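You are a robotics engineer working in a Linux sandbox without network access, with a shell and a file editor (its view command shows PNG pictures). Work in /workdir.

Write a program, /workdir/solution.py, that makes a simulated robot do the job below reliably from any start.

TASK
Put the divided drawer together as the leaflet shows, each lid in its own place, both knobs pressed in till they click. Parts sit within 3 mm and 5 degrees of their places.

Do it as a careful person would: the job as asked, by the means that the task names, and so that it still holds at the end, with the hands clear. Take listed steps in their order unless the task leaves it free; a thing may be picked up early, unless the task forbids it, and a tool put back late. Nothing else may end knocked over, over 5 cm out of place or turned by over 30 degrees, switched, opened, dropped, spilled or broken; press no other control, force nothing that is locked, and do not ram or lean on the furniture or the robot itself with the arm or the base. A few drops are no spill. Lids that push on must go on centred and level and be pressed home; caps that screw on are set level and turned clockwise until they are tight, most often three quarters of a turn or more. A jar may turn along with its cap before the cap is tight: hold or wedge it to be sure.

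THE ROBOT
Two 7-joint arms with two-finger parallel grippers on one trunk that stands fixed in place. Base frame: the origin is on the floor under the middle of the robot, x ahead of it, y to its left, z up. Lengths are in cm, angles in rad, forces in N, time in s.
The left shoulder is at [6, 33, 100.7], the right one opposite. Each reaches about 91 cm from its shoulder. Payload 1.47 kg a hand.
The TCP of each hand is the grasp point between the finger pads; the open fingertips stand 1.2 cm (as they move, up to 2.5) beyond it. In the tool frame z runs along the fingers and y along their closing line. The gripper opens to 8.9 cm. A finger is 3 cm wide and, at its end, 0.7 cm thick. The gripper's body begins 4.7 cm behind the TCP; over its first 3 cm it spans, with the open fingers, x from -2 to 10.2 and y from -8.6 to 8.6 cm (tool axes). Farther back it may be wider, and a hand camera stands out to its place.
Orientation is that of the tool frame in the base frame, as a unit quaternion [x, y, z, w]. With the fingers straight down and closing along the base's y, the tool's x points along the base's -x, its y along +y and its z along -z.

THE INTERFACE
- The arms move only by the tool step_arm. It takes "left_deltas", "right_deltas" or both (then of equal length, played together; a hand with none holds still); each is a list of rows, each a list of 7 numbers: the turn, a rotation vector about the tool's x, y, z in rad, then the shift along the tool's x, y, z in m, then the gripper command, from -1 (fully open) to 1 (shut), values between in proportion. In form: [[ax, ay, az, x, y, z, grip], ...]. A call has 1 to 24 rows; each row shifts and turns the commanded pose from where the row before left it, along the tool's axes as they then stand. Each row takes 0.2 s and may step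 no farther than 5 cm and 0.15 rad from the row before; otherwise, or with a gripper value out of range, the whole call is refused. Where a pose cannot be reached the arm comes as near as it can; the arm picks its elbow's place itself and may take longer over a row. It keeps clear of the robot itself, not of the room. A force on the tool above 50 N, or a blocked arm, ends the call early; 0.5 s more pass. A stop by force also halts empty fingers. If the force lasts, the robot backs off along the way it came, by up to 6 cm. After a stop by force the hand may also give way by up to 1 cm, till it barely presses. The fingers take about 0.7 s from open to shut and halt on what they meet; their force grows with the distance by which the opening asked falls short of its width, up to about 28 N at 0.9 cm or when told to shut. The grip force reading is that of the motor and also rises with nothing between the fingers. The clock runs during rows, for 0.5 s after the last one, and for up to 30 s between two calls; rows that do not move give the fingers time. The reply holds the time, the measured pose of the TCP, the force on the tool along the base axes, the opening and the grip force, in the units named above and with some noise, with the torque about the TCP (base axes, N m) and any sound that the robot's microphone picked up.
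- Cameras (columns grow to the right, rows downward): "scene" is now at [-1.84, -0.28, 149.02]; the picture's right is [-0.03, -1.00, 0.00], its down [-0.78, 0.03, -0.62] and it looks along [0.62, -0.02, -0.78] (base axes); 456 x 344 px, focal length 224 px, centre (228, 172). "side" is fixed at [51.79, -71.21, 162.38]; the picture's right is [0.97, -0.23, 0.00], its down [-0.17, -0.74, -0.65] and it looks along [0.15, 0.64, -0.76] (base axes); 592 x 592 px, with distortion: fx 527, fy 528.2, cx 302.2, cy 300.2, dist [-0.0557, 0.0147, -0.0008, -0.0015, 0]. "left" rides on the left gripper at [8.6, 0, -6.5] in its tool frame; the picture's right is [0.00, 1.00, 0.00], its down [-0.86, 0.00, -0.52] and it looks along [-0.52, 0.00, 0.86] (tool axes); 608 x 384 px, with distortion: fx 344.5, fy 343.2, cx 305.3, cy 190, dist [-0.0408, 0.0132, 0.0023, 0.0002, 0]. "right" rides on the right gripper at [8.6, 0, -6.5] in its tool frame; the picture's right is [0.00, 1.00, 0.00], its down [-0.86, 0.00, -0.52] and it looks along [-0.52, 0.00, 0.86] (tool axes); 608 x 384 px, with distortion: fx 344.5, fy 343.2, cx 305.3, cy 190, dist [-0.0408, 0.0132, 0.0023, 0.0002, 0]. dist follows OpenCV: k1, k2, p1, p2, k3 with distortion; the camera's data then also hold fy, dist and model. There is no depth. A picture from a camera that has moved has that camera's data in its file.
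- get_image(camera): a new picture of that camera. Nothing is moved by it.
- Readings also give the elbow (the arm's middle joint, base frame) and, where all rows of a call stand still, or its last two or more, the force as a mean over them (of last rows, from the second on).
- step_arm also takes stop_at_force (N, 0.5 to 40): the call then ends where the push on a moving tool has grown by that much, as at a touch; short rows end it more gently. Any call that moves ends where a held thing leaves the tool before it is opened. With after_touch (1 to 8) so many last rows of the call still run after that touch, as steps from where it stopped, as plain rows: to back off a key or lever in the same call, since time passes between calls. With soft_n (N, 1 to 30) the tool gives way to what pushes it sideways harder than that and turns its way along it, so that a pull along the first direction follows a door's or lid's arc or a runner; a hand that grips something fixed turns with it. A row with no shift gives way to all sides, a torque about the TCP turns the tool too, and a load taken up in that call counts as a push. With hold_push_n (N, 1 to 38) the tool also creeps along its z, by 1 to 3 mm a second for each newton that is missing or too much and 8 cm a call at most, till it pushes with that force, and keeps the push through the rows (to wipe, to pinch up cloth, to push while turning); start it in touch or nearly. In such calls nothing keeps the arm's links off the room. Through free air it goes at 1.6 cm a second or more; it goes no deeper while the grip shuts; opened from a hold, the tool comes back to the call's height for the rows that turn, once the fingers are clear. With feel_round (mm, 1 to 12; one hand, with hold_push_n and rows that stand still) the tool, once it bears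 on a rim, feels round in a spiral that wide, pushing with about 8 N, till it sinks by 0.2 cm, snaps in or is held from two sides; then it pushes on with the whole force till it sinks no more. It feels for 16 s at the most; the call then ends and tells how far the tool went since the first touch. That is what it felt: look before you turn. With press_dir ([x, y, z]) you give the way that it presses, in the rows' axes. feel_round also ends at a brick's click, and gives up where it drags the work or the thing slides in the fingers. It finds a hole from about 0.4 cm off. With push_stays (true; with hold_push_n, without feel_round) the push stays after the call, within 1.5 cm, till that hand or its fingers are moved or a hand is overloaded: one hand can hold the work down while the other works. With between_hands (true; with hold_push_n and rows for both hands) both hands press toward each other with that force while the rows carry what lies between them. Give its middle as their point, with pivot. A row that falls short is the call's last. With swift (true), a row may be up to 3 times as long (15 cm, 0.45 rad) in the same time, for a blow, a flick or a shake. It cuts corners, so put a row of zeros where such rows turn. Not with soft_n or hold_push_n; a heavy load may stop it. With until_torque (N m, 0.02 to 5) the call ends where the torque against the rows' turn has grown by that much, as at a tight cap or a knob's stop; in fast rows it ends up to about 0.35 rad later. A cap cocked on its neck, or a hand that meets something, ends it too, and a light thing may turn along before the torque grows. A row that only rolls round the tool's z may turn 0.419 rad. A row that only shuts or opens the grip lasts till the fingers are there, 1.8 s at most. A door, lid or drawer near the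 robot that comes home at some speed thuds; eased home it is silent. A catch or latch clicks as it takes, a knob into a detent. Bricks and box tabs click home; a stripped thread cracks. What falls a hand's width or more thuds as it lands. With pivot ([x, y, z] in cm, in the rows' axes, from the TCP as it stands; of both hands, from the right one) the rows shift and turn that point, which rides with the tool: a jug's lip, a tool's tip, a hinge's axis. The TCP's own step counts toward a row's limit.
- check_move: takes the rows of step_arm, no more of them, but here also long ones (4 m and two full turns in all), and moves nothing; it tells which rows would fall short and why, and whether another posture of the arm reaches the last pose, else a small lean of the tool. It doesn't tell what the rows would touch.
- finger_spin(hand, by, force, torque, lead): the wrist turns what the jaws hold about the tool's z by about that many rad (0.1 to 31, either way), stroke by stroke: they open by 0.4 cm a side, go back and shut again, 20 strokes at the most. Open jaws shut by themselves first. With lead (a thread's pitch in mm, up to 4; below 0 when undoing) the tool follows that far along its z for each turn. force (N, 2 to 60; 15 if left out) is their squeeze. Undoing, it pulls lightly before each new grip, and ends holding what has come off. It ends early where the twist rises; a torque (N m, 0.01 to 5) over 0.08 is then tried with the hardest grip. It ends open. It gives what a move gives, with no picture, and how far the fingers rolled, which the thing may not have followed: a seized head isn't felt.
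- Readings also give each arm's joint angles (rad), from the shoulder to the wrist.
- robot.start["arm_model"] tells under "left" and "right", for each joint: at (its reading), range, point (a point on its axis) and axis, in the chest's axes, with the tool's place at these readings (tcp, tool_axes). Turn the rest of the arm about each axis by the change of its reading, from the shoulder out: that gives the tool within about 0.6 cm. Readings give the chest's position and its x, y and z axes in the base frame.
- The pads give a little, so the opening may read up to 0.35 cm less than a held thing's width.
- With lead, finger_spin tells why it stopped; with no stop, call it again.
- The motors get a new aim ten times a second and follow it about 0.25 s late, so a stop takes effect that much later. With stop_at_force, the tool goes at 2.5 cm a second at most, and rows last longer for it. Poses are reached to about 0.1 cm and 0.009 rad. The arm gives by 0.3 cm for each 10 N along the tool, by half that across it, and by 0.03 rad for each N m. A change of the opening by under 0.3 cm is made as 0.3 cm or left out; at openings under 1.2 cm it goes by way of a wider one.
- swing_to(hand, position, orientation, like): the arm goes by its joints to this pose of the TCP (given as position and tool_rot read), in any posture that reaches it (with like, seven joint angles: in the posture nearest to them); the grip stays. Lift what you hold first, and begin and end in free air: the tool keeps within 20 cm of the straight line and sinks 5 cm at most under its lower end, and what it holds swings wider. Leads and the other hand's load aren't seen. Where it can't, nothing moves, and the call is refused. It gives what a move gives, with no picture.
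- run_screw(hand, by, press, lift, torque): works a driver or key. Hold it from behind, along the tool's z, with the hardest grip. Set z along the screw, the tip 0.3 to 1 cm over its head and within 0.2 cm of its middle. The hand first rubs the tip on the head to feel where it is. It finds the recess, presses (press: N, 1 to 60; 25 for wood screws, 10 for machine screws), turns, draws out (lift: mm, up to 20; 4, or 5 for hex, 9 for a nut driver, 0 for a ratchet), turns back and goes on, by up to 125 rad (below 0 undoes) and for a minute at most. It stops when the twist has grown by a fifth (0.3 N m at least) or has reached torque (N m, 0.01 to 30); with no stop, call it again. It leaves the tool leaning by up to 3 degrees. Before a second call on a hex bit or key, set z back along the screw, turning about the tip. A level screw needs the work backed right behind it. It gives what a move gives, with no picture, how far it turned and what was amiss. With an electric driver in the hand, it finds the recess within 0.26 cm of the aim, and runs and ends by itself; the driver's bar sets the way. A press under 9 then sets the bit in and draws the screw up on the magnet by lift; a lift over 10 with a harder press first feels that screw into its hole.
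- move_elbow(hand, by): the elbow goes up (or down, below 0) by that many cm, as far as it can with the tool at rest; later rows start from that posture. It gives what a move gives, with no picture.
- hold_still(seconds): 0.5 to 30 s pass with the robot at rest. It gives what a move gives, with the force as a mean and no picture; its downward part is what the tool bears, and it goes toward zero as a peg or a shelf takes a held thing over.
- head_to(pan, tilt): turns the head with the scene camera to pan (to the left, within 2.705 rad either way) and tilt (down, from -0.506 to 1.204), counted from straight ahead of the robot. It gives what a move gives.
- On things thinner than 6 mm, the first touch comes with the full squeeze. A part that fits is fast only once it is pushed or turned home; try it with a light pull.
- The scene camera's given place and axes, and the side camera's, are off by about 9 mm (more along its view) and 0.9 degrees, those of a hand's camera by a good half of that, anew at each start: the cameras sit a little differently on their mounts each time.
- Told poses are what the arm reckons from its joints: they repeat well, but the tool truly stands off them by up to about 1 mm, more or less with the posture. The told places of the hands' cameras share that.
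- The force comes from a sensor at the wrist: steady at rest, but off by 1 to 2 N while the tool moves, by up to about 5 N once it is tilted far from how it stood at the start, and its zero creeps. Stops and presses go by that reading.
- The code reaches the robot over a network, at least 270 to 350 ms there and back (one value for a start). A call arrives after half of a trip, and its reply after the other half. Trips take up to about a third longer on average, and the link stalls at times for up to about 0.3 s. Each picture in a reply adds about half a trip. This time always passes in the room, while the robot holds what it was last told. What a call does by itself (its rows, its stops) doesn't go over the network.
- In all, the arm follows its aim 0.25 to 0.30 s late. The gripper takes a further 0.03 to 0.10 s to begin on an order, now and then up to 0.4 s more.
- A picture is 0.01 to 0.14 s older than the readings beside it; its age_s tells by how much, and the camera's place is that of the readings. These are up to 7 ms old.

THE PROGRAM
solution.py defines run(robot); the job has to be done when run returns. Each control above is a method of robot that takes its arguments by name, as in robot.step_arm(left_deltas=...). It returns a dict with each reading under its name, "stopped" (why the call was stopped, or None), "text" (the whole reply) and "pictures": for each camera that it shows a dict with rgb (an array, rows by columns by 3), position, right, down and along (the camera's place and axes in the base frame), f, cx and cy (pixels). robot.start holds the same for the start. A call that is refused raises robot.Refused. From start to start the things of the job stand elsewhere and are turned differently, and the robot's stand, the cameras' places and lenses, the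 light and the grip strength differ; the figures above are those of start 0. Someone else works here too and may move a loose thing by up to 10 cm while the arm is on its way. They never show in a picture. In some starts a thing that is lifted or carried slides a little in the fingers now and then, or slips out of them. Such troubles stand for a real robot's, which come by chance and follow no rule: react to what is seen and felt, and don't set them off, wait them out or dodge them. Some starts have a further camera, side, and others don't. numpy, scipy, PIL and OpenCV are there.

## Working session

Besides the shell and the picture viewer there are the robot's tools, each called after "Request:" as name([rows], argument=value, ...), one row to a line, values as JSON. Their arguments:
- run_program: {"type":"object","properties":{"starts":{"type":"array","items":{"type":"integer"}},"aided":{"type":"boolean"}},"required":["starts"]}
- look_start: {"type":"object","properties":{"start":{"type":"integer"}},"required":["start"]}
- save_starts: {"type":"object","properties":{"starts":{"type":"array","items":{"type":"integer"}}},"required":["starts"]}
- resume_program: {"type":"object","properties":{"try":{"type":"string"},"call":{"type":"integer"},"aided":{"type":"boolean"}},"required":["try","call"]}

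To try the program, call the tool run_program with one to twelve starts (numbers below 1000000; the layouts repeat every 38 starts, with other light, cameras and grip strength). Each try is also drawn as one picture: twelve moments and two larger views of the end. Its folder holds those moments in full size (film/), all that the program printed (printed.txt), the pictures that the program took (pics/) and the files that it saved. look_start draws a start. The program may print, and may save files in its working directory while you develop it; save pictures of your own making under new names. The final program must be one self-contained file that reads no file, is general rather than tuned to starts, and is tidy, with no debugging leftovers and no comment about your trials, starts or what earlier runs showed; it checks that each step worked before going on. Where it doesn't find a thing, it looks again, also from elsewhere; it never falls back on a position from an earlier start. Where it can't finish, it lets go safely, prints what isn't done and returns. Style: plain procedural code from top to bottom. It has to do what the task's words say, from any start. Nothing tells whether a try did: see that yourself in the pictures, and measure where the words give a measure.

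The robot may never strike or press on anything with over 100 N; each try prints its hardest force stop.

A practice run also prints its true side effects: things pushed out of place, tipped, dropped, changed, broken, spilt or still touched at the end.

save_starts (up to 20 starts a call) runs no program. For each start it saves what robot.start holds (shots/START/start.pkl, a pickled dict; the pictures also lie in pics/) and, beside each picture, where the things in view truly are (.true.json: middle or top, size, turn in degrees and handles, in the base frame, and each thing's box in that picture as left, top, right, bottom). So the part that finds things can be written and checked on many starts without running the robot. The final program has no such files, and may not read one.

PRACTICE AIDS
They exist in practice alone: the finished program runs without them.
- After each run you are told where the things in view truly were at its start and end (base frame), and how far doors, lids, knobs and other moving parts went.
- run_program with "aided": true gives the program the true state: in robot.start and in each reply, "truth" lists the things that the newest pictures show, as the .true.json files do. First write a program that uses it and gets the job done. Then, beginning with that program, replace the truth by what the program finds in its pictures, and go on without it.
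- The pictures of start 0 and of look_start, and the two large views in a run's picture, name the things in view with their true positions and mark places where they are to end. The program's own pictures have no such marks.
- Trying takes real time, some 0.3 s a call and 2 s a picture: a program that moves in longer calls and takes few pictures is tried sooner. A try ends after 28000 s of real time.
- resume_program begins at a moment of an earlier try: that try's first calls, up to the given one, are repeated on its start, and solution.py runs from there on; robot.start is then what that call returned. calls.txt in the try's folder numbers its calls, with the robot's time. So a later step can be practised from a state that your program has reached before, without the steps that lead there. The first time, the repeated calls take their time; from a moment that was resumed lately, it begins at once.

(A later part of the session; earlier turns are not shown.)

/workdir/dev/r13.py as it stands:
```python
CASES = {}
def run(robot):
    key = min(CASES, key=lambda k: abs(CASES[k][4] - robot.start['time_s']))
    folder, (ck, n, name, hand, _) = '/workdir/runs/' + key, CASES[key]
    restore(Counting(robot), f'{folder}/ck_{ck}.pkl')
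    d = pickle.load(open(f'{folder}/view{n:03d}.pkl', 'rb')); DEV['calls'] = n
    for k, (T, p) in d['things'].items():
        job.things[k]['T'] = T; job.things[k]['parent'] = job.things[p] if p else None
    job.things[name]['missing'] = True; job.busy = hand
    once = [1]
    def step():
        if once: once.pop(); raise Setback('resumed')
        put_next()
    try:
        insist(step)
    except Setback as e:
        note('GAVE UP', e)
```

```bash
cd /workdir; cat src/65_recovery.py
```

```text
# ---------------------------------------------------------------- finding what has fallen
# A fallen part may lie any way on anything. A guess at how it lies is a row of six numbers:
# x, y, the height of its lowest corner over the table, and its yaw, pitch and roll.

DIRECTIONS = 12


def fresh_edges(view, known):
    """For each direction, a sharp and a blunt map of the edges that no known thing accounts for."""
    (gx, gy), covered = view["slopes"], covered_mask(view, []) > 0
    pixels, normals = (np.vstack(part) for part in zip(*[edge_points(view, thing, known)[1:] for thing in known]))
    columns, rows = np.round(pixels).astype(int).T
    sharp, blunt = [], []
    for angle in np.arange(DIRECTIONS) * np.pi / DIRECTIONS:
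        c, s = np.cos(angle), np.sin(angle)
        across, lengthwise = np.linalg.norm(gx * c + gy * s, axis=2), np.linalg.norm(gx * s - gy * c, axis=2)
        crest = across >= cv2.dilate(across, stroke_kernel(c, s, 1))
        old = np.zeros_like(across)
        old[rows, columns] = np.abs(normals @ [c, s]) > 0.9
        edges = np.clip((across - 2 * lengthwise) / (4 * view["noise"]) - 0.3, 0, 1) * crest
        edges = cv2.dilate(edges * (1 - 0.75 * cv2.dilate(old, np.ones((5, 5)))), stroke_kernel(c, s, 1))
        edges = cv2.filter2D(edges, -1, stroke_kernel(-s, c, 4) / stroke_kernel(-s, c, 4).sum())
        for maps, reach in ((sharp, 2), (blunt, 9)):
            spread = np.max([cv2.dilate(edges, stroke_kernel(c, s, k)) * (1 - k / (reach + 1)) for k in range(reach)], 0)
            maps.append(np.pad(np.where(covered, 0.25, spread)[3:-3, 3:-3], 3, constant_values=0.25))
    return np.array(sharp), np.array(blunt)


def stroke_kernel(dx, dy, reach):
    kernel = np.zeros((2 * reach + 1, 2 * reach + 1), np.uint8)
    for k in np.arange(-reach, reach + 0.1, 0.5):
        kernel[reach + round(k * dy), reach + round(k * dx)] = 1
    return kernel


def guessed_poses(guesses, half):
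    axes = Rotation.from_euler("ZYX", guesses[:, 3:], degrees=True).as_matrix()
    return axes, np.c_[guesses[:, :2], TABLE + np.abs(guesses[:, 2]) + np.abs(axes[:, 2]) @ half]


def outline_scores(views, maps, half, axes, middles):
    """How well the edges of a block with these half sizes lie on the maps' edges, at each of many poses."""
    kinds = [(axis, np.insert(signs, axis, 0)) for axis in np.flatnonzero(half > 1) for signs in itertools.product((-1, 1), repeat=2)]
    signs = np.array([sign for _, sign in kinds])
    points = np.array([(sign + np.outer(np.linspace(-0.85, 0.85, 6), np.eye(3)[axis])) * half for axis, sign in kinds])
    weights, total, count = np.array([half[axis] ** 0.3 for axis, _ in kinds]), 0, 0
    for view, edges in zip(views, maps):
        back = inverse(camera_of(view))
        turned, centres = back[:3, :3] @ axes, apply(back, middles)
        pixels = project(view, points.reshape(-1, 3) @ turned.transpose(0, 2, 1) + centres[:, None]).reshape(-1, *points.shape[:2], 2)
        along = pixels[:, :, -1] - pixels[:, :, 0]
        direction = np.round(np.arctan2(along[..., 0], -along[..., 1]) * DIRECTIONS / np.pi).astype(int) % DIRECTIONS
        pixels = np.clip(pixels + 0.5, 0, np.array(edges.shape[:0:-1]) - 1).astype(int)
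        eyes = -(centres[:, None] @ turned)
        seen = (eyes * signs > half * np.abs(signs)).any(2) * weights
        total += (edges[direction[..., None], pixels[..., 1], pixels[..., 0]].mean(2) * seen).sum(1)
        count += seen.sum(1)
    return total / count


def likely_poses(views, sharp, blunt, half, last, radius):
    """Poses of a block that fell near the pose `last`, found by improving many random guesses."""
    random = np.random.default_rng(int(job.reading["time_s"]))

    def scores(guesses, maps):
        return np.concatenate([outline_scores(views, maps, half, *guessed_poses(part, half))
                               for part in np.array_split(guesses, len(guesses) // 2000 + 1)])

    count, spin = 100000, 4 * radius if half[0] > 2 * half[1] else 90
    guesses = random.normal([*last[:2, 3], 0, heading(last), 0, 0], [radius, radius, 3.5, spin, 12, 0], (count, 6))
    guesses[:, 5] = random.uniform(-90, 90, count)
    on_table, flat = random.random((2, count)) < 0.4
    guesses[on_table, 2] = guesses[flat, 4] = 0
    guesses[flat, 5] = 90 * (random.random(flat.sum()) < 0.7)
    best = scores(guesses, blunt)
    for keep, rounds, maps, pace in ((4000, 12, blunt, 1.0), (800, 40, blunt, 0.6), (150, 120, sharp, 0.3)):
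        guesses = guesses[np.argsort(-best)[:keep]]
        best = scores(guesses, maps)
        for _ in range(rounds):
            steps = pace * random.standard_t(3, guesses.shape) * [3, 0.6, 1, 2, 5, 14] * (random.random(guesses.shape) < 0.4)
            yaws = np.radians(guesses[:, 3:4])
            steps[:, :2] = steps[:, :2] * np.cos(yaws) + steps[:, 1::-1] * [-1, 1] * np.sin(yaws)
            new = scores(guesses + steps, maps)
            guesses, best = guesses + steps * (new > best)[:, None], np.maximum(new, best)
    found = []
    for k in np.argsort(-best):
        T = pose(*[part[0] for part in guessed_poses(guesses[k:k + 1], half)])
        if len(found) < 6 and all(distance(T, other) > 0.7 for other in found):
            found.append(T)
    return found


def fit_block(views, thing, block, known):
    """Fits the thing in each of the ways that it could fill the block, and returns the best of these copies."""
    middle, ahead, copies = bounds_of(thing["model"])[0], place(thing)[:3, 0], []
    model = thing["model"] if is_board(thing) else job.models["underside"]
    for flip in (np.eye(4), turn(x=180), turn(y=180), turn(z=180)):
        copy = body(thing["name"], model, block @ flip @ shift(*-middle))
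        if copy["T"][:3, 0] @ ahead > 0 and (copy["T"][2, 2] > -0.6 or not is_board(thing)):
            fit(views, [copy], [copy] + known, [(copy, [0.3, 0.3, 0.3, 3, 1.5, 1.5])], (5, 3, 2))
            copies.append(copy)
    return max(copies, key=lambda copy: copy["seen"] * (copy["support"] - 0.4), default=None)


def spot_fallen(views, thing, radius):
    """A copy of the thing as it lies in the views, or None."""
    (middle, half), last = bounds_of(thing["model"]), place(thing)
    known = [other for other in others(thing) if not other.get("missing") and not chain(other)[1]]
    sharp, blunt = zip(*[fresh_edges(view, known) for view in views])
    straight_down = [level(last, TABLE + z) @ shift(*middle) for z in (0, RACK_FLOOR, FLOOR)]
    found = []
    for block in likely_poses(views, sharp, blunt, half, last, radius) + straight_down + [last @ shift(*middle)]:
        copy = fit_block(views, thing, block, known)
        if copy is None or apply(copy["T"], thing["model"]["corners"])[:, 2].min() < TABLE - 0.4:
            continue
        score = outline_scores(views, sharp, half, copy["T"][None, :3, :3], apply(copy["T"], [middle]))[0]
        note("  fallen?", score, copy["support"], copy["seen"], gap(copy["model"], copy["T"], known), tw(copy["T"]))
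        if score > 0.42 and copy["support"] > 0.55 and gap(copy["model"], copy["T"], known) > -0.65:
            found.append((score + copy["support"], copy))
    return max(found, key=lambda entry: entry[0])[1] if found else None


def spot_knob(views, knob, radius):
    """A copy of the knob as it lies on its side in the views, level or tipped onto its collar, or None."""
    halves = [np.c_[KNOB_PROFILE * [1, side], np.full(len(KNOB_PROFILE), 1.2)] for side in (1, -1)]
    outline = np.vstack([halves[0][::-1], halves[1]])
    steps = np.diff(outline, axis=0)
    outline = (np.vstack([outline[:-1] + share * steps for share in (0.25, 0.75)]),
               np.tile(steps / np.linalg.norm(steps, axis=1, keepdims=True), (2, 1)), [[0, 0, 1.2], [1.4, 0, 1.0]])
    spots, rest, copies = around(place(knob)[:3, 3], 3 * radius, TABLE, 0.2), others(knob), []
    for view in views:
        for _, T in search(view, [outline], spots, np.arange(0, 360, 12), rest, 3, 1.0):
            for lie in (shift(z=KNOB / 2), shift(z=1.35) @ turn(y=16)):
                copy = body(knob["name"], knob["model"], T @ lie)
                fit(views, [copy], [copy] + rest, [(copy, [0.3, 0.3, 0.03, 0.01, 2, 10])], (5, 3, 2))
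                note("  knob?", _, copy["support"], copy["seen"], tw(copy["T"]))
                copies += [copy] * bool(copy["support"] > 0.5 and copy["seen"] > 30)
    return max(copies, key=lambda copy: copy["support"], default=None)


def find_fallen(thing, radius):
    """Looks for a part round the place where it was last known to be. Tells whether it was found."""
    last = place(thing)
    centre = last[:3, 3] * [1, 1, 0] + [0, 0, TABLE + 2]
    hand = nearer_hand(centre)
    views = [view for yaw, lean in ((0, 12), (70, -18), (-70, -18))
             for view in look_at(hand, centre, 28 + 2 * radius, bearing(hand, centre) / 2 + yaw, lean)]
    is_knob = "knob" in thing["name"]
    copy = views and (spot_knob if is_knob else spot_fallen)(views, thing, radius)
    if not copy:
        return False
    note("FOUND", thing["name"], tw(copy["T"]), "from", tw(last))
    T = copy["T"]
    if not thing["parent"] or distance(T, last) > 0.6 or angle_between(T, last) > 4:
        standing = [level(T, z) for z in (TABLE, TABLE + RACK_FLOOR) if abs(T[2, 3] - z) < 0.25 and angle_between(T, level(T, z)) < 2.5]
        thing["T"], thing["parent"] = (standing + [T])[0], None
        thing["fallen"], thing["astray"] = not (standing or is_knob), False
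        thing.pop("rest", None)
    return True


# ---------------------------------------------------------------- taking up what has fallen

def grip_places(thing, step):
    """How far from its middle a board may be gripped, without turning in the fingers by its weight."""
    half = bounds_of(thing["model"])[1]
    most = min(half[0] - 1.3, 290 / np.prod(half))
    return np.linspace(-most, most, 2 * int(most / step) + 1)


def edge_grasps():
    """Ways to grip a lid by two edges; those that let the hand turn it nearest to upright cost least."""
    return [(6 + max(0, abs(tilt) - (110 if tilt > 0 else 80)) / 6 - depth,
             pinch(2 * LID_HALF, [0, 0, (LID_PLUG + LID_TOP) / 2], yaw, tilt) @ shift(z=depth))
            for yaw in range(0, 360, 90) for tilt in range(-170, 171, 10) if abs(tilt) > 65 for depth in (0.8, 0, -0.8)]


def rescue_grasps(hand, thing):
    """Ways to grip a fallen thing. A board may also be taken by its top and its foot, best where hand_over likes it."""
    if not is_board(thing):
        return grasps_of(thing) + edge_grasps()
    (middle, half), face, grasps = bounds_of(thing["model"]), np.sign(place(thing)[2, 1]), []
    lying, handy = shift(*middle) @ turn(x=-90 * (face or 1)), -3.2 * face * np.sign(SHOULDERS[hand][1])
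    for along, yaw, tilt in itertools.product(grip_places(thing, 1.4), (0, 180), (0, 15, 30, -15, -30)):
        corner = 1.55 * np.sin(np.radians(abs(tilt)))
        for depth in (3.0, 1.6):
            tips = middle + [along, 0, half[2] - depth]
            grasps.append((abs(tilt) / 8 + abs(along) / 4 + 3 - depth, pinch(2 * half[1], tips, yaw, tilt)))
        for depth in (2 * half[1] + 0.7, 2 * half[1] - 0.15, min(1.4 * half[1], 0.8)):
            tips = [along, 0, half[1] - depth + corner]
            grasps.append((4 + abs(tilt) / 8 + abs(along - handy) / 4 + 1.5 / depth, lying @ pinch(2 * half[2], tips, yaw, tilt)))
    return grasps


def plan_rescue(thing, T):
    """The easiest (hand, grasp) to take the thing at the pose T, or None. A little chance keeps tries from repeating."""
    options, random = [], np.random.default_rng(int(job.reading["time_s"]))
    for hand in free_hands():
        for cost, grasp in rescue_grasps(hand, thing):
            target = T @ grasp
            slant = np.degrees(np.arccos(np.clip(-target[2, 2], -1, 1)))
            spare = slant < 55 and min(reach_left(hand, shift(z=z) @ target) for z in (0, 4))
            if spare > 0:
                cost += max(0, 2 - spare) + (slant / 20) ** 2 + abs(roll(hand, target)) / 120 + 0.7 * random.random()
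                options.append((cost, hand, grasp))
    for _, hand, grasp in sorted(options, key=lambda option: option[0])[:400]:
        width = width_of(thing, grasp)
        if room(T @ grasp, width + 1.6, [thing]) > 0.1 and room(T @ grasp, width, [thing]) > 0.08:
            return hand, grasp
    return None


def contacts_on(thing, outward):
    """Where the shut fingers meet a thing from one side, as (cost, tool pose in the thing's frame)."""
    here, (middle, half), contacts = place(thing), bounds_of(thing["model"]), []
    tips = apply(here, middle) + outward * min(half / (np.abs(outward @ here[:3, :3]) + 1e-3))
    for yaw, tilt in itertools.product(range(-90, 91, 30), (0, 15, 30)):
        T = pinch(0, tips + [0, 0, 0.025 * tilt], yaw, tilt)
        while gap(gripper_at(0), T, [thing]) < 0:
            T = shift(*(0.2 * outward)) @ T
        contacts.append((tilt / 8 + abs(yaw) / 90, inverse(here) @ T))
    return contacts


def plan_draw_out(thing):
    """A push from behind, or else a drag by its top, that brings a thing to where it can be gripped."""
    here, model, rest = place(thing), thing["model"], others(thing)
    ways = sorted((apply(turn(z=heading(here) + yaw), [1, 0, 0]) for yaw in range(0, 360, 90)), key=lambda way: way[0])
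    behind, on_top = [contacts_on(thing, -way) for way in ways], contacts_on(thing, np.array([0, 0, 1.0]))
    margin, nearest = min(0, gap(model, here, rest)) - 0.2, min(here[0, 3] - 0.5, job.things["holder"]["T"][0, 3] + 1)
    for length, (way, contacts) in itertools.product((3, 5, 7, 9, 11), zip(ways, behind)):
        poses = [here] + line(here, shift(*(length * way)) @ here, 1.0)
        if poses[-1][0, 3] > nearest and all(gap(model, T, rest) > margin for T in poses) and plan_rescue(thing, poses[-1]):
            for stroke, path, spots in ((shove, [shift(*(-0.7 * way)) @ here] + poses, contacts), (drag, poses, on_top)):
                plan = plan_stroke(thing, path, spots, 0.1, 0)
                if plan:
                    return stroke, (*plan, path)
    raise Setback(f"the {thing['name']} lies where it cannot be gripped")


def draw_out(thing):
    stroke, (hand, contact, poses) = plan_draw_out(thing)
    note("DRAW OUT", thing["name"], stroke.__name__, hand, (poses[-1] - poses[0])[:3, 3], tw(poses[0] @ contact))
    thing["missing"] = True
    set_opening(hand, 0)
    stroke(hand, contact, poses)
    set_opening(hand, OPEN)
    thing["T"] = poses[-1]


def plan_hand_over(giver, taker):
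    """The pose at which both hands can hold the board, slanted between them, and the taker's grasp."""
    thing, side = held_by(giver), np.sign(SHOULDERS[giver][1])
    hold, (middle, half) = inverse(thing["T"]), bounds_of(thing["model"])
    ahead, giving = 90 + 90 * side * np.sign(hold[1, 2]), [body("gripper", gripper_at(opening(giver) + 1), hold)]
    meetings = [shift(job.things["holder"]["T"][0, 3] + x, -side * y, TABLE + 21) @ turn(z=side * yaw) @ turn(x=side * 45)
                @ turn(z=ahead) for x in (4, 0, -4) for y in (0, 8, 16) for yaw in (45, 30, 15)]
    options = []
    for along, yaw in itertools.product(grip_places(thing, 0.9), (0, 180)):
        grasp = pinch(2 * half[1], middle + [along, 0, half[2] - 2.5], yaw)
        cost = abs(along) + 30 * max(0, 1.2 - gap(gripper_at(2 * half[1] + 2), grasp, giving))
        for meeting in meetings:
            T = meeting @ shift(*(-middle - [(hold[0, 3] + grasp[0, 3]) / 2, 0, 0]))
            options.append((cost + 2 * max(0, 6 - min(reach_left(giver, T @ hold), reach_left(taker, T @ grasp))), T, grasp))
    return min(options, key=lambda option: option[0])[1:]


def hand_over(giver):
    """Passes a board that is held by its edges to the other hand, which takes it by its faces. Returns that hand."""
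    thing, taker = held_by(giver), HANDS[giver == "left"]
    (meeting, grasp), hold = plan_hand_over(giver, taker), inverse(thing["T"])
    note("HAND OVER", giver, tw(meeting), tw(hold), tw(grasp), reach_left(giver, meeting @ hold), reach_left(taker, meeting @ grasp))
    travel(giver, meeting @ hold)
    job.busy, views = None, [look(giver)]
    travel(taker, place(thing) @ grasp @ shift(z=-7))
    before = place(thing)
    refine(views + [look(taker)], [thing], [(thing, [0.4, 0.4, 0.05, 0.5, 0.3, 3])], (12, 8, 5, 3, 2))
    note("  seen", tw(inverse(before) @ place(thing)), thing["support"])
    grip(taker, thing, grasp)
    withdraw(giver)
    park(giver)
    return taker


def tipped_spots(hand):
    """Poses in which a lid that is held by its edges stands on the lower one, leaning so as to fall onto its plug."""
    lid = held_by(hand)
    grasp = inverse(lid["T"])
    down = grasp[:3, 2] * [1, 1, 0] / np.linalg.norm(grasp[:2, 2])
    edge = shift(*(LID_HALF * down))
    for lean, (spot, *_) in itertools.product((52, 62, 72, 105), free_spots(lid)):
        tipped = edge @ turn(*(lean * np.cross([0, 0, 1], down))) @ inverse(edge) @ shift(z=-LID_PLUG)
        if (tipped @ grasp)[2, 2] < -0.48:
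            poses = [spot @ turn(z=yaw) @ tipped for yaw in range(0, 360, 30)]
            yield from sorted(poses, key=lambda T: abs(roll(hand, T @ grasp)))[:5]


def put_down(hand, must=True):
    """Stands the held part on a free spot, from where it can be taken anew."""
    thing = held_by(hand)
    if is_board(thing) and abs(thing["T"][1, 2]) > 0.5:
        hand = hand_over(hand)
    grasp = inverse(thing["T"])
    tipped = "lid" in thing["name"] and width_of(thing, grasp) > PEG
    for goals in [()] if tipped else [thing.get("goals"), ()]:
        for spot in tipped_spots(hand) if tipped else itertools.chain.from_iterable(free_spots(thing)):
            if (min(reach_left(hand, shift(z=z) @ spot @ grasp) for z in (0, 4)) > 0.5
                    and room(spot @ grasp, opening(hand) + 1.0) > 0.05 and can_go_on(thing, spot, goals)):
                note("PUT DOWN", thing["name"], hand, tw(spot))
                set_down(hand, spot)
                thing["missing"] = True
                return
    if must:
        raise Setback(f"there is no spot to set the {thing['name']} down")


def clear_hands(wanted=()):
    """Puts down what the hands hold, unless it is wanted and still sits in the fingers as it was taken."""
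    for hand in HANDS:
        thing = held_by(hand)
        if thing and not (thing["name"] in wanted and thing["ready"]):
            put_down(hand, thing["name"] not in wanted or "home" not in thing)


def find_lid(lid, everywhere):
    """One picture shows where a lid lies; it takes several to tell which way up."""
    spotted = find_again(lid, "lid", everywhere)
    return find_fallen(lid, 2 if spotted else 8 if everywhere else 4) or spotted


def search_for(thing):
    if thing["parent"] is job.things["holder"]:
        find_again(thing["parent"], "holder")
    if "lid" in thing["name"]:
        return find_lid(thing, False) or find_lid(thing, True)
    return find_fallen(thing, 4) or find_fallen(thing, 8)


def find_part(thing):
    """Looks for a part that is not where it was thought to be, and stands it on the table if it has fallen."""
    for _ in range(6):
        if thing.get("missing"):
            if not search_for(thing) and thing["parent"] is None:
                raise Setback(f"the {thing['name']} was not found")
            thing["missing"], thing["searched"] = False, True
        if not thing.get("fallen"):
            return
        plan = plan_rescue(thing, place(thing))
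        if plan:
            note("STAND UP", thing["name"], plan[0], width_of(thing, plan[1]), tw(plan[1]))
            take(plan[0], thing, plan[1])
            put_down(plan[0])
        else:
            draw_out(thing)
    raise Setback(f"the {thing['name']} could not be stood up")
```

```bash
cd /workdir; python3 - <<'E'
s=open('dev/r13.py').read()
s=s.replace("CASES = {}","CASES = {'040_start420': ('s9', 883, 'maple lid', 'right', 1890.6), '040_start428': ('s9', 646, 'maple lid', 'right', 1316.0)}")
open('dev/r13.py','w').write(s)
E
dev/build.sh dev/r13.py; ls runs/040_start420 | head -20; ls runs/040_start420 | grep -c view; ls runs/040_start420/view88*; ls runs/040_start428/view64*; cat src/60_handling.py
```

```text
calls.txt
ck_bottom.pkl
ck_s0.pkl
ck_s1.pkl
ck_s2.pkl
ck_s3.pkl
ck_s4.pkl
ck_s5.pkl
ck_s6.pkl
ck_s7.pkl
ck_s8.pkl
ck_s9.pkl
ck_survey.pkl
film
film.png
joints.txt
log.txt
pics
printed.txt
solution.py
175
runs/040_start420/view883.pkl
runs/040_start420/view887.pkl
runs/040_start428/view646.pkl
# ---------------------------------------------------------------- taking and carrying

def nudge(hand, *offsets, pace=0.15, rest=2, **options):
    """Shifts the tool by each of the offsets (base axes) from where it is, whatever it bears on."""
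    return move(hand, *[shift(*offset) @ tool(hand) for offset in offsets], pace=pace, rest=rest, **options)


def touch(hand, offset, push=3.0, pace=0.15):
    """Moves by the offset until something pushes back. Tells whether it did."""
    stopped = nudge(hand, offset, pace=pace, rest=0, stop_at_force=push)
    if stopped and "left the tool" in stopped:
        raise Setback("the part left the fingers")
    return bool(stopped)


def pinch(width, tips, yaw=0.0, tilt=0.0):
    """The tool's pose with the middle of its fingertips at `tips`."""
    return shift(*tips) @ pointing(yaw, tilt) @ shift(z=-fingertip(width))


def width_of(thing, grasp):
    """How wide the thing is between the fingers."""
    if is_board(thing):
        return 2 * bounds_of(thing["model"])[1] @ np.abs(grasp[:3, 1])
    if "lid" in thing["name"]:
        return PEG if grasp[2, 2] < -0.6 else 2 * LID_HALF
    return KNOB


def grasps_of(thing):
    """Ways to grip a thing, as (cost, tool pose in the thing's frame)."""
    model = thing["model"]
    if "lid" in thing["name"]:
        return [(tilt / 6 + 0.3 * (yaw % 90 > 0), turn(z=yaw) @ pinch(
            PEG, [0.025 * tilt, 0, LID_TOP + 0.25 + 1.55 * np.sin(np.radians(tilt))], 0, tilt))
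            for yaw in range(0, 360, 15) for tilt in (0, 10, 18, 26, 34, 42)]
    if "knob" in thing["name"]:
        return [(tilt / 6 + abs(lean) / 20 + yaw / 30 + 6 * (1.1 - depth),
                 turn(x=lean) @ turn(y=-tilt) @ pinch(KNOB, [-0.1, 0, 0], yaw) @ shift(z=depth))
                for tilt in (6, 12, 20, 28) for lean in (0, 15, 30, -15) for yaw in (0, 180) for depth in (1.1, 0.7, 0.4)]
    middle, half = bounds_of(model)
    return [(abs(tilt) / 8 + abs(along) / 2 + 3.3 - depth,
             pinch(2 * half[1], middle + [along, 0, half[2] - depth / 2], yaw, tilt) @ shift(z=depth / 2))
            for yaw in (0, 180) for tilt in (0, 8, 15, 22, 30, -8, -15, -22, -30)
            for along in (0, -2.5, 2.5) for depth in (3.3, 2.5, 1.8)]


def plan_grasp(thing, goals, rise, margin=0.0):
    """The easiest (cost, hand, grasp, goal) that can take the thing, raise it and set it at one of the goals.

    If the gripper is to keep a wider "berth" at this thing and no grasp does, the roomiest one is taken.
    """
    here, options, tight = place(thing), [], []
    for hand, (cost, grasp), goal in itertools.product(HANDS, grasps_of(thing), goals):
        spare = min(reach_left(hand, shift(z=z) @ T @ grasp) for T, z in ((here, 0), (here, 3), (goal, 0), (goal, rise)))
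        if spare > margin:
            cost += max(0, 2 - spare) + max(abs(roll(hand, T @ grasp)) for T in (here, goal)) / 120
            options.append((cost, hand, grasp, goal))
    for option in sorted(options, key=lambda option: option[0])[:150]:
        cost, _, grasp, goal = option
        width = width_of(thing, grasp)
        berth = room(here @ grasp, width + 1.6, [thing])
        if berth > 0.1 + margin / 2 * is_board(thing) and room(goal @ grasp, width + 0.8, [thing]) > 0.08:
            if berth > thing.get("berth", 0):
                return option
            tight.append((berth - 0.02 * cost, option))
    return max(tight, key=lambda entry: entry[0])[1] if tight else None


def play_of(thing):
    """How far a thing may be off along and about its own axes, where it rests or is held."""
    held = thing["parent"] in HANDS
    if thing.get("fallen"):
        return [0.2, 0.2, 0.2, 1, 1, 1]
    if "knob" in thing["name"]:
        resting = [0.03, 0.03, 0.01, 0.01, 0.2, 0.3] if thing["parent"] else [0.3, 0.3, 0.03, 0.01, 1, 5]
        return [0.08, 0.04, 0.02, 0.01, 1.5, 0.5] if held else resting
    if "lid" in thing["name"]:
        return [0.2, 0.2, 0.15, 0.8, 0.8, 5] if held else ON_TABLE
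    if held:
        return [0.1, 0.04, 0.01, 0.03, 0.03, 0.03]
    return [0.4, 0.2, 0.05, 0.4, 0.1, 0.5] if thing["parent"] else [0.5, 0.5, 0.02, 0.1, 0.05, 2]


def is_board(thing):
    return "lid" not in thing["name"] and "knob" not in thing["name"]


def level(T, z):
    return shift(T[0, 3], T[1, 3], z) @ turn(z=heading(T))


def centred(T, thing):
    """A pose in the tool's frame, as the flat pads square it up."""
    middle, axes = bounds_of(thing["model"])[0], T[:3, :3]
    if is_board(thing):
        across = axes[:, np.argmax(np.abs(axes[1]))]
        axes = rotation(np.cross(across * np.sign(across[1]), [0, 1, 0])) @ axes
    elif "knob" in thing["name"]:
        axes = rotation(np.cross(axes[:, 0], axes[:, 0] * [1, 0, 1])) @ axes
    return pose(axes, apply(T, middle) * [1, 0, 1] - axes @ middle)


def fit_in_hand(view, thing, T, reaches=(3, 2)):
    """Fits a held thing near a pose in the tool's frame: how well it then agrees with the picture, and its pose."""
    copy = body(thing["name"], thing["model"], T, thing["parent"])
    play = [0.03, 0.03, 0.06, 0.03, 0.15, 0.1] if is_board(thing) else play_of(thing)
    fit([view], [copy], [copy], [(copy, play)], reaches)
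    return copy["detail"], copy["T"]


def follow_slide(view, thing):
    """Tells whether a held thing has sunk in the fingers since it was last seen, and if so notes by how much.

    A board that is held off its middle turns as it sinks, and has to be taken anew.
    """
    last, down = thing["seen in hand"], -view["hands"][thing["parent"]][2, :3]
    drops = np.arange(0, max(1.3, slack(thing["parent"], tool(thing["parent"]))), 0.12)
    tries = [fit_in_hand(view, thing, shift(*(drop * down)) @ last) for drop in drops]
    quality, T = max(tries, key=lambda entry: entry[0] - 0.05 * distance(entry[1], last))
    sunk = (T - last)[:3, 3] @ down
    note("  in hand", round(tries[0][0], 2), round(quality, 2), sunk)
    if quality < tries[0][0] + 0.12 or sunk < 0.22:
        return False
    note("SLID", thing["name"], tw(inverse(last) @ T))
    thing["T"], thing["seen in hand"] = shift(*(sunk * down)) @ thing["T"], T
    if is_board(thing) and abs(inverse(T)[0, 3] - bounds_of(thing["model"])[0][0]) > 1.5:
        thing["ready"] = False
        raise Setback(f"the {thing['name']} has turned in the fingers")
    return True


def way_out(thing):
    """The shifts that free a thing from what holds it."""
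    T = place(thing)
    if "knob" in thing["name"] and T[2, 3] > TABLE + 2:
        return [apply(turn(y=-3, z=heading(T)), [-2, 0, 0])]
    if "side" in thing["name"] and thing.get("astray") and not thing.get("fallen"):
        outward = 1.2 * np.sign(thing["home"][1, 3]) * T[:3, 1]
        return [outward, outward + [0, 0, 2.4]]
    return [[0, 0, 6.4 if thing.get("astray") else 2.4]]


def grip(hand, thing, grasp):
    """Brings the open fingers over the thing and closes them on it."""
    width, target = width_of(thing, grasp), place(thing) @ grasp
    set_opening(hand, width + 1.6)
    go(hand, target @ shift(z=-3.5), rest=1)
    if move(hand, target, pace=0.5, stop_at_force=6):
        move(hand, target @ shift(z=-4), pace=1)
        thing["berth"] = room(target, width + 1.6, [thing]) + 0.3
        raise Setback(f"the fingers met something at the {thing['name']}")
    set_opening(hand, 0)
    play(hand, [], rest=2)
    note("gripped", opening(hand), job.reading[hand + "_grasp_force"], force(hand))
    if abs(opening(hand) - width) > 0.35:
        set_opening(hand, width + 1.6)
        move(hand, target @ shift(z=-4), pace=1)
        raise Setback(f"the fingers did not close on the {thing['name']}")
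    thing["T"], thing["parent"] = centred(inverse(tool(hand)) @ place(thing), thing), hand


def take(hand, thing, grasp):
    """Grips the thing, after a last look at it from just above, and lifts it."""
    stand = thing["parent"]
    set_opening(hand, OPEN)
    travel(hand, lifted(hand, shift(z=5) @ place(thing) @ grasp, 0))
    before = place(thing)
    free = [(thing, play_of(thing))]
    if stand is job.things["holder"]:
        stand["rest"] = level(stand["T"], TABLE)
        free.append((stand, [1, 1, 0.01, 0.02, 0.02, 2]))
    elif stand is job.things["bottom"]:
        free += [entry for entry in drawer_play() if entry[0] is not thing]
    refine([look(hand)], [mover for mover, _ in free], free, (8, 5, 3, 2))
    note("take", thing["name"], hand, tw(inverse(before) @ place(thing)), thing["support"], thing["detail"], thing["seen"])
    thing["missing"] = True
    doubtful = thing["support"] < 0.5 or is_board(thing) and thing["detail"] < 0.6
    if doubtful and not (thing.pop("searched", False) and (thing["support"] > 0.3 or thing["seen"] < 15)):
        raise Setback(f"the {thing['name']} is not where it was")
    grip(hand, thing, grasp)
    _, thing["seen in hand"] = fit_in_hand(look(hand), thing, thing["T"], (7, 4, 3, 2))
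    note("  first", _, tw(inverse(thing["T"]) @ thing["seen in hand"]))
    way = way_out(thing)
    thing["missing"] = thing["astray"] = thing["fallen"] = thing["ready"] = False
    thing.pop("rest", None)
    if nudge(hand, *way, pace=0.4, rest=0, stop_at_force=15):
        raise Setback(f"the {thing['name']} does not come free")


def withdraw(hand):
    """Opens the fingers a little and draws them back, clear of what they held."""
    set_opening(hand, opening(hand) + 1.0)
    back = tool(hand) @ shift(z=-5)
    if move(hand, back, pace=0.8):
        move(hand, back, pace=0.8)
    set_opening(hand, OPEN)


def let_go(hand, parent=None):
    thing = held_by(hand)
    thing["T"], thing["parent"] = (inverse(place(parent)) if parent else np.eye(4)) @ place(thing), parent
    withdraw(hand)


def is_same(found, thing):
    """Whether a lid that was spotted has the wood of this one."""
    return "lid" not in thing["name"] or min(lids(), key=lambda lid: np.linalg.norm(lid["colour"] - found["colour"])) is thing


def find_again(thing, kind, everywhere=True):
    """Looks for a thing on the mat where it last lay, and then all over the table. Tells whether it was found."""
    last = place(thing)[:3, 3] * [1, 1, 0] + [0, 0, TABLE]
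    hand = job.busy if job.busy in free_hands() and np.linalg.norm(last - SHOULDERS[job.busy]) < 75 else nearer_hand(last)
    nearby = ((view, last) for yaw in (0, 45) for view in look_at(hand, last, 36, bearing(hand, last) / 2 + yaw))
    for view, target in itertools.chain(nearby, table_views() if everywhere else []):
        found = [other for other in spot_things(view, kind, target, 18, thing) if is_same(other, thing)]
        if found:
            thing["T"], thing["parent"] = min(found, key=lambda other: distance(other["T"], place(thing)))["T"], None
            thing["astray"] = thing["fallen"] = False
            return True
    return False


# ---------------------------------------------------------------- step 1: the bottom

def drawer_site():
    """Where the drawer is built: between the knobs' holder and the left rack, with its front to the robot."""
    holder, rack = job.things["holder"], job.things["left rack"]
    left, right = rack["T"][1, 3] + rack["model"]["low"][1], holder["T"][1, 3] + holder["model"]["high"][1]
    return shift(holder["T"][0, 3] + 4.5, (left + right) / 2 + 0.3, TABLE)


def work_area():
    return body("work area", solid([box((-13, 20), (-15.3, 15.3), (0, 7))], spacing=1.0), drawer_site())


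def free_spots(thing):
    """Poses on the table, outside the work area, where the thing could be set down.

    Those near the drawer come first, those near the table's edge last.
    """
    site, holder, model = drawer_site()[:3, 3], job.things["holder"]["T"][0, 3], thing["model"]
    left, right = (job.things[hand + " rack"]["T"][1, 3] for hand in HANDS)
    spots = grid((holder - 6, holder + 18), (right - 21, left + 17.5), TABLE - model["low"][2], 1.5)
    obstacles = others(thing) + [work_area()]
    for spot in sorted(spots, key=lambda spot: np.linalg.norm((spot - site) * [2, 1, 0]) + 50 * (spot[0] < holder - 2)):
        for yaw in (0, 90) if is_board(thing) else (0,):
            T = shift(*spot) @ turn(z=yaw)
            corners = apply(T, model["corners"])
            if (corners[:, 0].min() > holder - 7 and right - 24 < corners[:, 1].min() and corners[:, 1].max() < left + 20.5
                    and gap(model, T, obstacles) > (1.4 if is_board(thing) else 2.0)):
                yield [T @ turn(z=angle) for angle in range(0, 360, 180 if is_board(thing) else 90)]


def can_go_on(thing, spot, goals):
    """Whether a hand could take the thing from the spot to one of the goals."""
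    return not goals or plan_grasp(dict(thing, T=spot, parent=None), goals, 7, 0.7)


def set_down(hand, spot):
    """Lowers the held part till the table bears it, however it has slid in the fingers, and lets it go."""
    thing = held_by(hand)
    travel(hand, shift(z=4) @ spot @ inverse(thing["T"]))
    touch(hand, [0, 0, -4.8], 6, pace=0.22)
    note("  down", thing["name"], tw(inverse(spot) @ place(thing)), load(hand))
    thing["T"], thing["berth"] = inverse(tool(hand)) @ level(place(thing), spot[2, 3]), 0.55 * is_board(thing)
    let_go(hand)


def set_aside(thing, goals=()):
    """Moves a part to a free spot: out of the way, or to where the other hand can take it on to the goals."""
    for spots in free_spots(thing):
        plan = plan_grasp(thing, spots, 3)
        if plan and can_go_on(thing, plan[3], goals):
            _, hand, grasp, spot = plan
            note("aside", thing["name"], hand, tw(spot), plan[0])
            take(hand, thing, grasp)
            set_down(hand, spot)
            return
    raise Setback(f"there is no spot to set the {thing['name']} down")


def bottom_fits(poses, margin=0.5):
    """Whether the bottom, led through the poses, stays on the table and clear of everything else."""
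    bottom = job.things["bottom"]
    edge, rest = drawer_site()[0, 3] - 15, others(bottom)
    margin = min(margin, gap(bottom["model"], bottom["T"], rest) - 0.1)
    edge = min(edge, apply(bottom["T"], bottom["model"]["corners"])[:, 0].min() - 0.1)
    return all(apply(T, bottom["model"]["corners"])[:, 0].min() > edge and gap(bottom["model"], T, rest) > margin
               for T in reversed(poses))


def plan_stroke(thing, poses, contacts, margin, width=OPEN):
    """The easiest (hand, tool pose in the thing's frame) among the contacts that can go through the poses."""
    options = []
    for hand, (cost, contact) in itertools.product(free_hands(), contacts):
        spare = min(reach_left(hand, T @ contact) for T in (poses[0], poses[-1], shift(z=3) @ poses[0]))
        if spare > 0:
            options.append((cost + max(0, 3 - spare) + 0.5 * (hand != job.busy), hand, contact))
    for _, hand, contact in sorted(options, key=lambda option: option[0])[:12]:
        if all(gap(gripper_at(width), T @ contact, others(thing)) > margin for T in poses[::2] + poses[-1:]):
            return hand, contact
    return None


def plan_drag(goal):
    """A drag of the bottom in a straight line, with the open fingers pressed on its top."""
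    start = job.things["bottom"]["T"]
    poses = [start] + line(start, pose(start[:3, :3], goal), 2.0)
    contacts = [(tilt / 8 + np.hypot(x, y) / 4 + abs(wrap(yaw)) / 90, shift(x, y) @ turn(z=yaw - heading(start)) @
                 pinch(OPEN, [0, 0, FLOOR + 1.55 * np.sin(np.radians(tilt))], 0, tilt))
                for x, y in ((0, 0), (0, 6), (0, -6)) for yaw in range(-90, 91, 30) for tilt in (0, 12, 24, 36)]
    stroke = bottom_fits(poses, 0.2) and plan_stroke(job.things["bottom"], poses, contacts, 0.5)
    return stroke and (*stroke, poses)


def plan_turn(start, angle):
    """A turn of the bottom, with the open fingers pushing near one end of a long edge."""
    for side in (1, -1):
        pivot = shift(y=-21 * side * np.sign(angle))
        poses = [start @ pivot @ turn(z=a) @ inverse(pivot) for a in np.linspace(0, angle, int(abs(angle) / 2.5) + 2)]
        tips = [side * (BOTTOM_HALF[0] + 1.5), 7 * side * np.sign(angle), 0.35]
        contacts = [(0, pinch(OPEN, tips, yaw)) for yaw in (0, 180)]
        stroke = plan_stroke(job.things["bottom"], [start @ shift(x=0.7 * side)] + poses, contacts, 0.4)
        if stroke and bottom_fits(poses[::2] + poses[-1:]):
            yield (*stroke, [start @ shift(x=0.7 * side)] + poses)


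def drag(hand, contact, poses):
    """Presses the fingertips on a thing and leads it from the first pose to the last."""
    travel(hand, shift(z=2.2) @ poses[0] @ contact, rest=0)
    if not touch(hand, [0, 0, -2.8], 4, pace=0.25):
        raise Setback("the fingers found nothing to drag")
    play(hand, [], rest=3, hold_push_n=22)
    way = (poses[-1] - poses[0])[:3, 3]
    nudge(hand, way * (1 + 0.4 / np.linalg.norm(way)), pace=0.6, rest=1, hold_push_n=22)
    nudge(hand, [0, 0, 2], pace=0.7, rest=0)


def shove(hand, contact, poses):
    """Lowers the fingers behind a thing, at the first pose, and pushes it from the second pose to the last."""
    travel(hand, shift(z=1.5) @ poses[0] @ contact, rest=0)
    if move(hand, poses[0] @ contact, pace=0.3, stop_at_force=4):
        raise Setback("the fingers came down on what they were to push")
    move(hand, *[T @ contact for T in poses[1:]], pace=0.6, rest=1, stop_at_force=12)
    move(hand, poses[-1] @ inverse(poses[1]) @ poses[0] @ contact, shift(z=2) @ tool(hand), pace=0.7)


def next_stroke(site):
    """The next push or drag that brings the bottom nearer to the site.

    It is turned the way that avoids its "barred" heading, at which the rack and the holder leave the least room.
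    """
    bottom = job.things["bottom"]
    start, barred = bottom["T"], bottom.get("barred", -72)
    wanted = -((heading(start) - barred) % 180 + barred)
    if abs(wanted) > 2:
        middle = site[:3, 3] + [5, -1, 0]
        spots = sorted(around(middle, 6, TABLE, 2), key=lambda spot: np.linalg.norm(spot - start[:3, 3]))
        for most in (24, 16, 9, 5):
            angle = np.clip(wanted, -most, most)
            turns = list(plan_turn(start, angle)) or list(plan_turn(start, 0.65 * angle) if abs(angle) > 15 else [])
            if turns:
                return shove, min(turns, key=lambda stroke: np.linalg.norm(stroke[2][-1][:3, 3] - middle))
            for spot in spots:
                there = pose(start[:3, :3], spot)
                if distance(there, start) > 1.5 and bottom_fits([there], 1.0) and any(plan_turn(there, angle)):
                    plan = plan_drag(spot)
                    if plan:
                        return drag, plan
        if abs(wanted) > 15:
            bottom["barred"] = (heading(start) + 3 * np.sign(wanted)) % 180 - 180
    else:
        for goal in (site[:3, 3], site[:3, 3] + [6, 0, 0], [start[0, 3], site[1, 3], TABLE]):
            plan = np.linalg.norm(goal - start[:3, 3]) > 0.3 and plan_drag(goal)
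            if plan:
                return drag, plan
    raise Setback("the bottom is hemmed in")


def lay_bottom():
    """Brings the bottom to the site, square to the racks, since it is too wide to be lifted."""
    bottom, site = job.things["bottom"], drawer_site()
    clear_hands()
    for lid in lids():
        find_part(lid)
        if gap(lid["model"], lid["T"], [work_area()]) < 0.3:
            set_aside(lid)
    for _ in range(36):
        if not find_again(bottom, "bottom"):
            raise Setback("the bottom was not found")
        bottom["T"] = level(bottom["T"], TABLE) @ turn(z=wrap(heading(bottom["T"]), 180) - heading(bottom["T"]))
        note("bottom at", tw(inverse(site) @ bottom["T"]), "cpu", time.process_time() - DEV["t0"])
        if abs(heading(bottom["T"])) < 2.5 and (np.abs(bottom["T"][:2, 3] - site[:2, 3]) < [0.8, 0.6]).all():
            bottom["home"] = np.eye(4)
            return
        stroke, plan = next_stroke(site)
        note("stroke", stroke.__name__, plan[0], tw(inverse(site) @ plan[2][-1]))
        stroke(*plan)
        bottom["T"] = plan[2][-1]
    raise Setback("the bottom could not be brought to its place")

Traceback (most recent call last):
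  File "/workdir/dev/smoke.py", line 8, in <module>
    g['begin'](R())
    ~~~~~~~~~~^^^^^
  File "/workdir/solution.py", line 2497, in begin
    _begin(robot if isinstance(robot, Counting) or not hasattr(robot, 'step_arm') else Counting(robot))
    ~~~~~~^^^^^^^^^^^^^^^^^^^^^^^^^^^^^^^^^^^^^^^^^^^^^^^^^^^^^^^^^^^^^^^^^^^^^^^^^^^^^^^^^^^^^^^^^^^^^
  File "/workdir/solution.py", line 2346, in begin
    job.models, job.grippers, job.things = make_models(), {}, {}
                                           ~~~~~~~~~~~^^
  File "/workdir/solution.py", line 890, in make_models
    "back": back_model(), "front": front_model(), "lid": lid_model(), "knob": knob_model(),
                                                                              ^^^^^^^^^^
NameError: name 'knob_model' is not defined. Did you mean: 'front_model'?
```

```bash
cd /workdir; diff /tmp/src_037/20_models.py src/20_models.py; cat src/20_models.py; grep -n "def knob_model" -A12 runs/040_start420/solution.py
```

```text
104c104,105
< def lid_model():
---
> def lid_model(underside=False):
>     """The plug's edges count only in the model of the underside, since they lie in shadow while the lid is upright."""
105a107
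>     plate, peg = box(square, square, (LID_PLUG, LID_TOP)), round_piece((PEG / 2, PEG / 2), (LID_TOP, PEG_TOP))
107,133c109
<     return solid([box(square, square, (LID_PLUG, LID_TOP))],
<                  plain=[plug, round_piece((PEG / 2, PEG / 2), (LID_TOP, PEG_TOP))])
< 
< 
< def rack_model(slots, half):
<     """slots: (y, thickness) of the boards, which stand on the plate between blocks."""
<     low, high = min(slots)[0] - 2.15, max(slots)[0] + 2.15
<     marks = [low] + sorted(y + s * (t / 2 + 0.05) for y, t in slots for s in (-1, 1)) + [high]
<     blocks = [box((s * (half - 1.8), s * half), ys, (0.4, 2.0)) for s in (-1, 1) for ys in zip(marks[::2], marks[1::2])]
<     return solid([box((-half, half), (low, high), (0, 0.4))] + blocks)
< 
< 
< def knob_model():
<     """Turned about x, which points along the peg from the middle of the head. It is seen by its silhouette."""
<     pairs = list(zip(KNOB_PROFILE, KNOB_PROFILE[1:]))
<     model = solid([], plain=[apply(turn(y=90), round_piece((a[1], b[1]), (a[0], b[0]))) for a, b in pairs])
<     ring = np.radians(np.arange(0, 360, 5))
<     ring = np.c_[np.ones(len(ring)), np.cos(ring), np.sin(ring)]
<     rings = [(a + share * (b - a), (b - a) / np.linalg.norm(b - a)) for a, b in pairs for share in (0.15, 0.5, 0.85)]
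<     model["points"] = np.vstack([ring * [x, r, r] for (x, r), _ in rings])
<     model["normals"] = np.vstack([ring * [-dr, dx, dx] for _, (dx, dr) in rings])
<     model["edges"] = np.arange(len(model["points"])) // (3 * len(ring))
<     return model
< 
< 
< def holder_model():
<     return solid([box((0, 1.85), (-4.52, 4.52), (0, 4.65)), box((1.85, 3.52), (-4.52, 4.52), (0, 0.9))])
---
>     return solid([plate, plug], plain=[peg]) if underside else solid([plate], plain=[plug, peg])
# ---------------------------------------------------------------- the parts
# A board's frame has x along it, y across it and z up from the middle of its foot. The drawer's
# frame is the bottom's: x from the front to the back, y to the left, z up from the table.

PITCH = 5.2
INNER_WIDTH, INNER_DEPTH = 25.4, 15.0
FLOOR, WALL_TOP, DIVIDER_HEIGHT = 1.0, 7.0, 4.0
WALL, FRONT_WALL, DIVIDER = 1.1, 1.8, 0.6
GROOVE, GROOVE_DEPTH = 0.7, 0.4
BOTTOM_HALF = (8.05, 13.15)
MIDDLE = -0.55
COLUMNS = PITCH * np.array([-1.5, -0.5, 0.5, 1.5])
ROWS = PITCH * np.array([-0.5, 0.5])
TAIL_TOP = 6.1
HOLE_HEIGHT = 3.85
LID_HALF, LID_PLUG, LID_TOP, PEG_TOP, PEG = 2.55, 0.7, 1.1, 2.6, 1.3
KNOB, KNOB_END, KNOB_COLLAR, KNOB_TIP = 2.6, -0.7, 1.8, 3.0
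KNOB_PROFILE = np.array([(KNOB_END, 0.9), (-0.58, 1.15), (-0.35, KNOB / 2), (0.37, KNOB / 2), (0.93, 0.72), (1.15, 0.68),
                         (KNOB_COLLAR, 0.88), (KNOB_COLLAR + 0.01, 0.39), (KNOB_TIP - 0.2, 0.39), (KNOB_TIP, 0.27)])


def lands(start, end, cuts, width):
    """The stretches between cuts of the given width."""
    marks = [start] + [c + s * width / 2 for c in cuts for s in (-1, 1)] + [end]
    return list(zip(marks[::2], marks[1::2]))


def prism(outline, zs):
    return np.array([(x, y, z) for x, y in outline for z in zs], float)


def upright(outline, ys):
    return np.array([(x, y, z) for x, z in outline for y in ys], float)


def dovetail(root, length, neck, tip, z_full, z_end, chamfer=0.12):
    """A sliding tail whose end at z_end is chamfered; length is signed along x."""
    sign, up = np.sign(length), np.sign(z_end - z_full)
    full = [(root, -neck / 2), (root, neck / 2), (root + length, -tip / 2), (root + length, tip / 2)]
    small = [(x - sign * chamfer * (x != root), y - np.sign(y) * chamfer) for x, y in full]
    return [prism(full, (z_full, z_end - 0.3 * up)), np.r_[prism(full, [z_end - 0.3 * up]), prism(small, [z_end])]]


def bottom_model():
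    x, y = BOTTOM_HALF
    tongue = np.r_[box((-x, x), (-y + 0.15, y - 0.15), (0.5, FLOOR)), box((-x, x), (-y, y), (0.6, FLOOR - 0.1))]
    return solid([box((-x, x), (-y + 0.5, y - 0.5), (0, 0.5)), tongue])


def side_model(inward):
    """x counts from the middle of the drawer's inside; the grooves open toward y = inward."""
    front, rear, slot = -INNER_DEPTH / 2, 9.8, INNER_DEPTH / 2 + WALL / 2
    outer, face = -WALL / 2, WALL / 2
    deep, shallow, zs = face - 0.53, face - GROOVE_DEPTH, (FLOOR + 0.04, WALL_TOP)
    pieces = [box((front, rear), (outer, deep), (0, WALL_TOP)), box((front, rear), (deep, face), (0, 0.46)),
              prism([(slot + 0.5, deep), (slot + 0.34, face), (rear, face), (rear, deep)], zs),
              prism([(slot - 0.5, deep), (slot - 0.34, face), (ROWS[1] + GROOVE / 2, face),
                     (ROWS[1] + GROOVE / 2, deep)], zs)]
    pieces += [box(xs, (deep, face), zs) for xs in lands(front, rear, ROWS, GROOVE)[:2]]
    pieces += [box((x - GROOVE / 2, x + GROOVE / 2), (deep, shallow), zs) for x in ROWS]
    pieces += dovetail(front, -0.9, 0.6, 1.0, FLOOR, TAIL_TOP)
    return solid([piece * [1, inward, 1] for piece in pieces])


def back_model():
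    half, zs, floor = INNER_WIDTH / 2 - 0.03, (0, WALL_TOP - FLOOR), WALL / 2 - GROOVE_DEPTH
    pieces = [box((-half, half), (-WALL / 2, floor), zs)]
    pieces += [box(xs, (floor, WALL / 2), zs) for xs in lands(-half, half, COLUMNS, GROOVE)]
    for sign in (-1, 1):
        pieces += dovetail(sign * half, sign * 0.53, 0.6, 0.88, zs[1], 0)
    return solid(pieces)


def front_model():
    half, slot, face = 14.88, (INNER_WIDTH + WALL) / 2, FRONT_WALL / 2
    deep, floor, stop = face - 0.93, face - GROOVE_DEPTH, TAIL_TOP + 0.05
    inner = COLUMNS[-1] + GROOVE / 2
    pieces = [box((-half, half), (-face, deep), (0, WALL_TOP)), box((-inner, inner), (deep, floor), (0, WALL_TOP)),
              box((-inner, inner), (floor, face), (0, FLOOR))]
    pieces += [box(xs, (floor, face), (FLOOR, WALL_TOP)) for xs in lands(-half, half, COLUMNS, GROOVE)[1:-1]]
    for sign in (-1, 1):
        ends = [prism([(inner, deep), (inner, face), (slot - 0.35, face), (slot - 0.56, deep)], (0, stop)),
                prism([(half, deep), (half, face), (slot + 0.35, face), (slot + 0.56, deep)], (0, stop)),
                box((inner, half), (deep, face), (stop, WALL_TOP))]
        pieces += [piece * [sign, 1, 1] for piece in ends]
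    return solid(pieces)


def divider_model(length, cuts, slots_up):
    c, top, middle, half = 0.15, DIVIDER_HEIGHT, DIVIDER_HEIGHT / 2 - 0.05, length / 2
    outlines = [[(-half + c, 0), (half - c, 0), (half, c), (half, middle), (-half, middle), (-half, c)]]
    outlines += [[(a, middle), (b, middle), (b, top - c), (b - c, top), (a + c, top), (a, top - c)]
                 for a, b in lands(-half, half, cuts, GROOVE)]
    if not slots_up:
        outlines = [[(x, top - z) for x, z in outline] for outline in outlines]
    return solid([upright(outline, (-DIVIDER / 2, DIVIDER / 2)) for outline in outlines])


def round_piece(radii, zs):
    around = np.radians(np.arange(0, 360, 30))
    return np.array([(r * np.cos(a), r * np.sin(a), z) for r, z in zip(radii, zs) for a in around])


def lid_model(underside=False):
    """The plug's edges count only in the model of the underside, since they lie in shadow while the lid is upright."""
    square = (-LID_HALF, LID_HALF)
    plate, peg = box(square, square, (LID_PLUG, LID_TOP)), round_piece((PEG / 2, PEG / 2), (LID_TOP, PEG_TOP))
    plug = np.r_[box((-2.0, 2.0), (-2.0, 2.0), [0]), box((-2.2, 2.2), (-2.2, 2.2), (0.25, LID_PLUG))]
    return solid([plate, plug], plain=[peg]) if underside else solid([plate], plain=[plug, peg])


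def leaflet_model():
    return solid([apply(turn(y=30), box((0, 0.05), (-21, 21), (0, 29.7)))], plain=[box((0.3, 17), (-21, 21), (-3, 0))])


def fingertip(opening):
    """How far the fingertips stand beyond the TCP."""
    return np.sqrt(5.5 ** 2 - (opening / 2 - 0.9) ** 2) - 3.0


def gripper_model(opening):
    """In the tool's frame. Its points cover the surface, to measure the room around it."""
    tip, y = fingertip(opening), opening / 2
    pad = np.r_[box((-1.55, 1.55), (y, y + 0.75), [tip]), box((-1.55, 1.55), (y, y + 1.3), [tip - 3.7])]
    knuckle = np.r_[box((-2, 2), (y + 0.1, y + 1.6), [tip - 3.7]), box((-2, 2), (y + 0.1, y + 3.6), [tip - 6]),
                    box((-2, 2), (0, y + 4.1), [-7.5])]
    trunk = [box((-4, 4), (-6.5, 6.5), (-16, -7.5)), box((4, 10.4), (-4.8, 4.8), (-12, -4.7)),
             box((-5.5, 5.5), (-5.5, 5.5), (-30, -16))]
    fingers = [piece * [1, sign, 1] for piece in (pad, knuckle) for sign in (-1, 1)]
    model = solid([], plain=fingers + trunk)
    model["fingers"] = solid([], plain=[piece + [0.15, 0, 0.1] for piece in fingers])
    model["points"] = np.unique([a + share * (b - a) for piece in model["pieces"]
                                 for a, b in itertools.combinations(piece, 2) for share in (0, 0.5, 1)], axis=0)
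    return model


264:def knob_model():
265-    """Turned about x, which points along the peg from the middle of the head. It is seen by its silhouette."""
266-    pairs = list(zip(KNOB_PROFILE, KNOB_PROFILE[1:]))
267-    model = solid([], plain=[apply(turn(y=90), round_piece((a[1], b[1]), (a[0], b[0]))) for a, b in pairs])
268-    ring = np.radians(np.arange(0, 360, 5))
269-    ring = np.c_[np.ones(len(ring)), np.cos(ring), np.sin(ring)]
270-    rings = [(a + share * (b - a), (b - a) / np.linalg.norm(b - a)) for a, b in pairs for share in (0.15, 0.5, 0.85)]
271-    model["points"] = np.vstack([ring * [x, r, r] for (x, r), _ in rings])
272-    model["normals"] = np.vstack([ring * [-dr, dx, dx] for _, (dx, dr) in rings])
273-    model["edges"] = np.arange(len(model["points"])) // (3 * len(ring))
274-    return model
275-
276-
```

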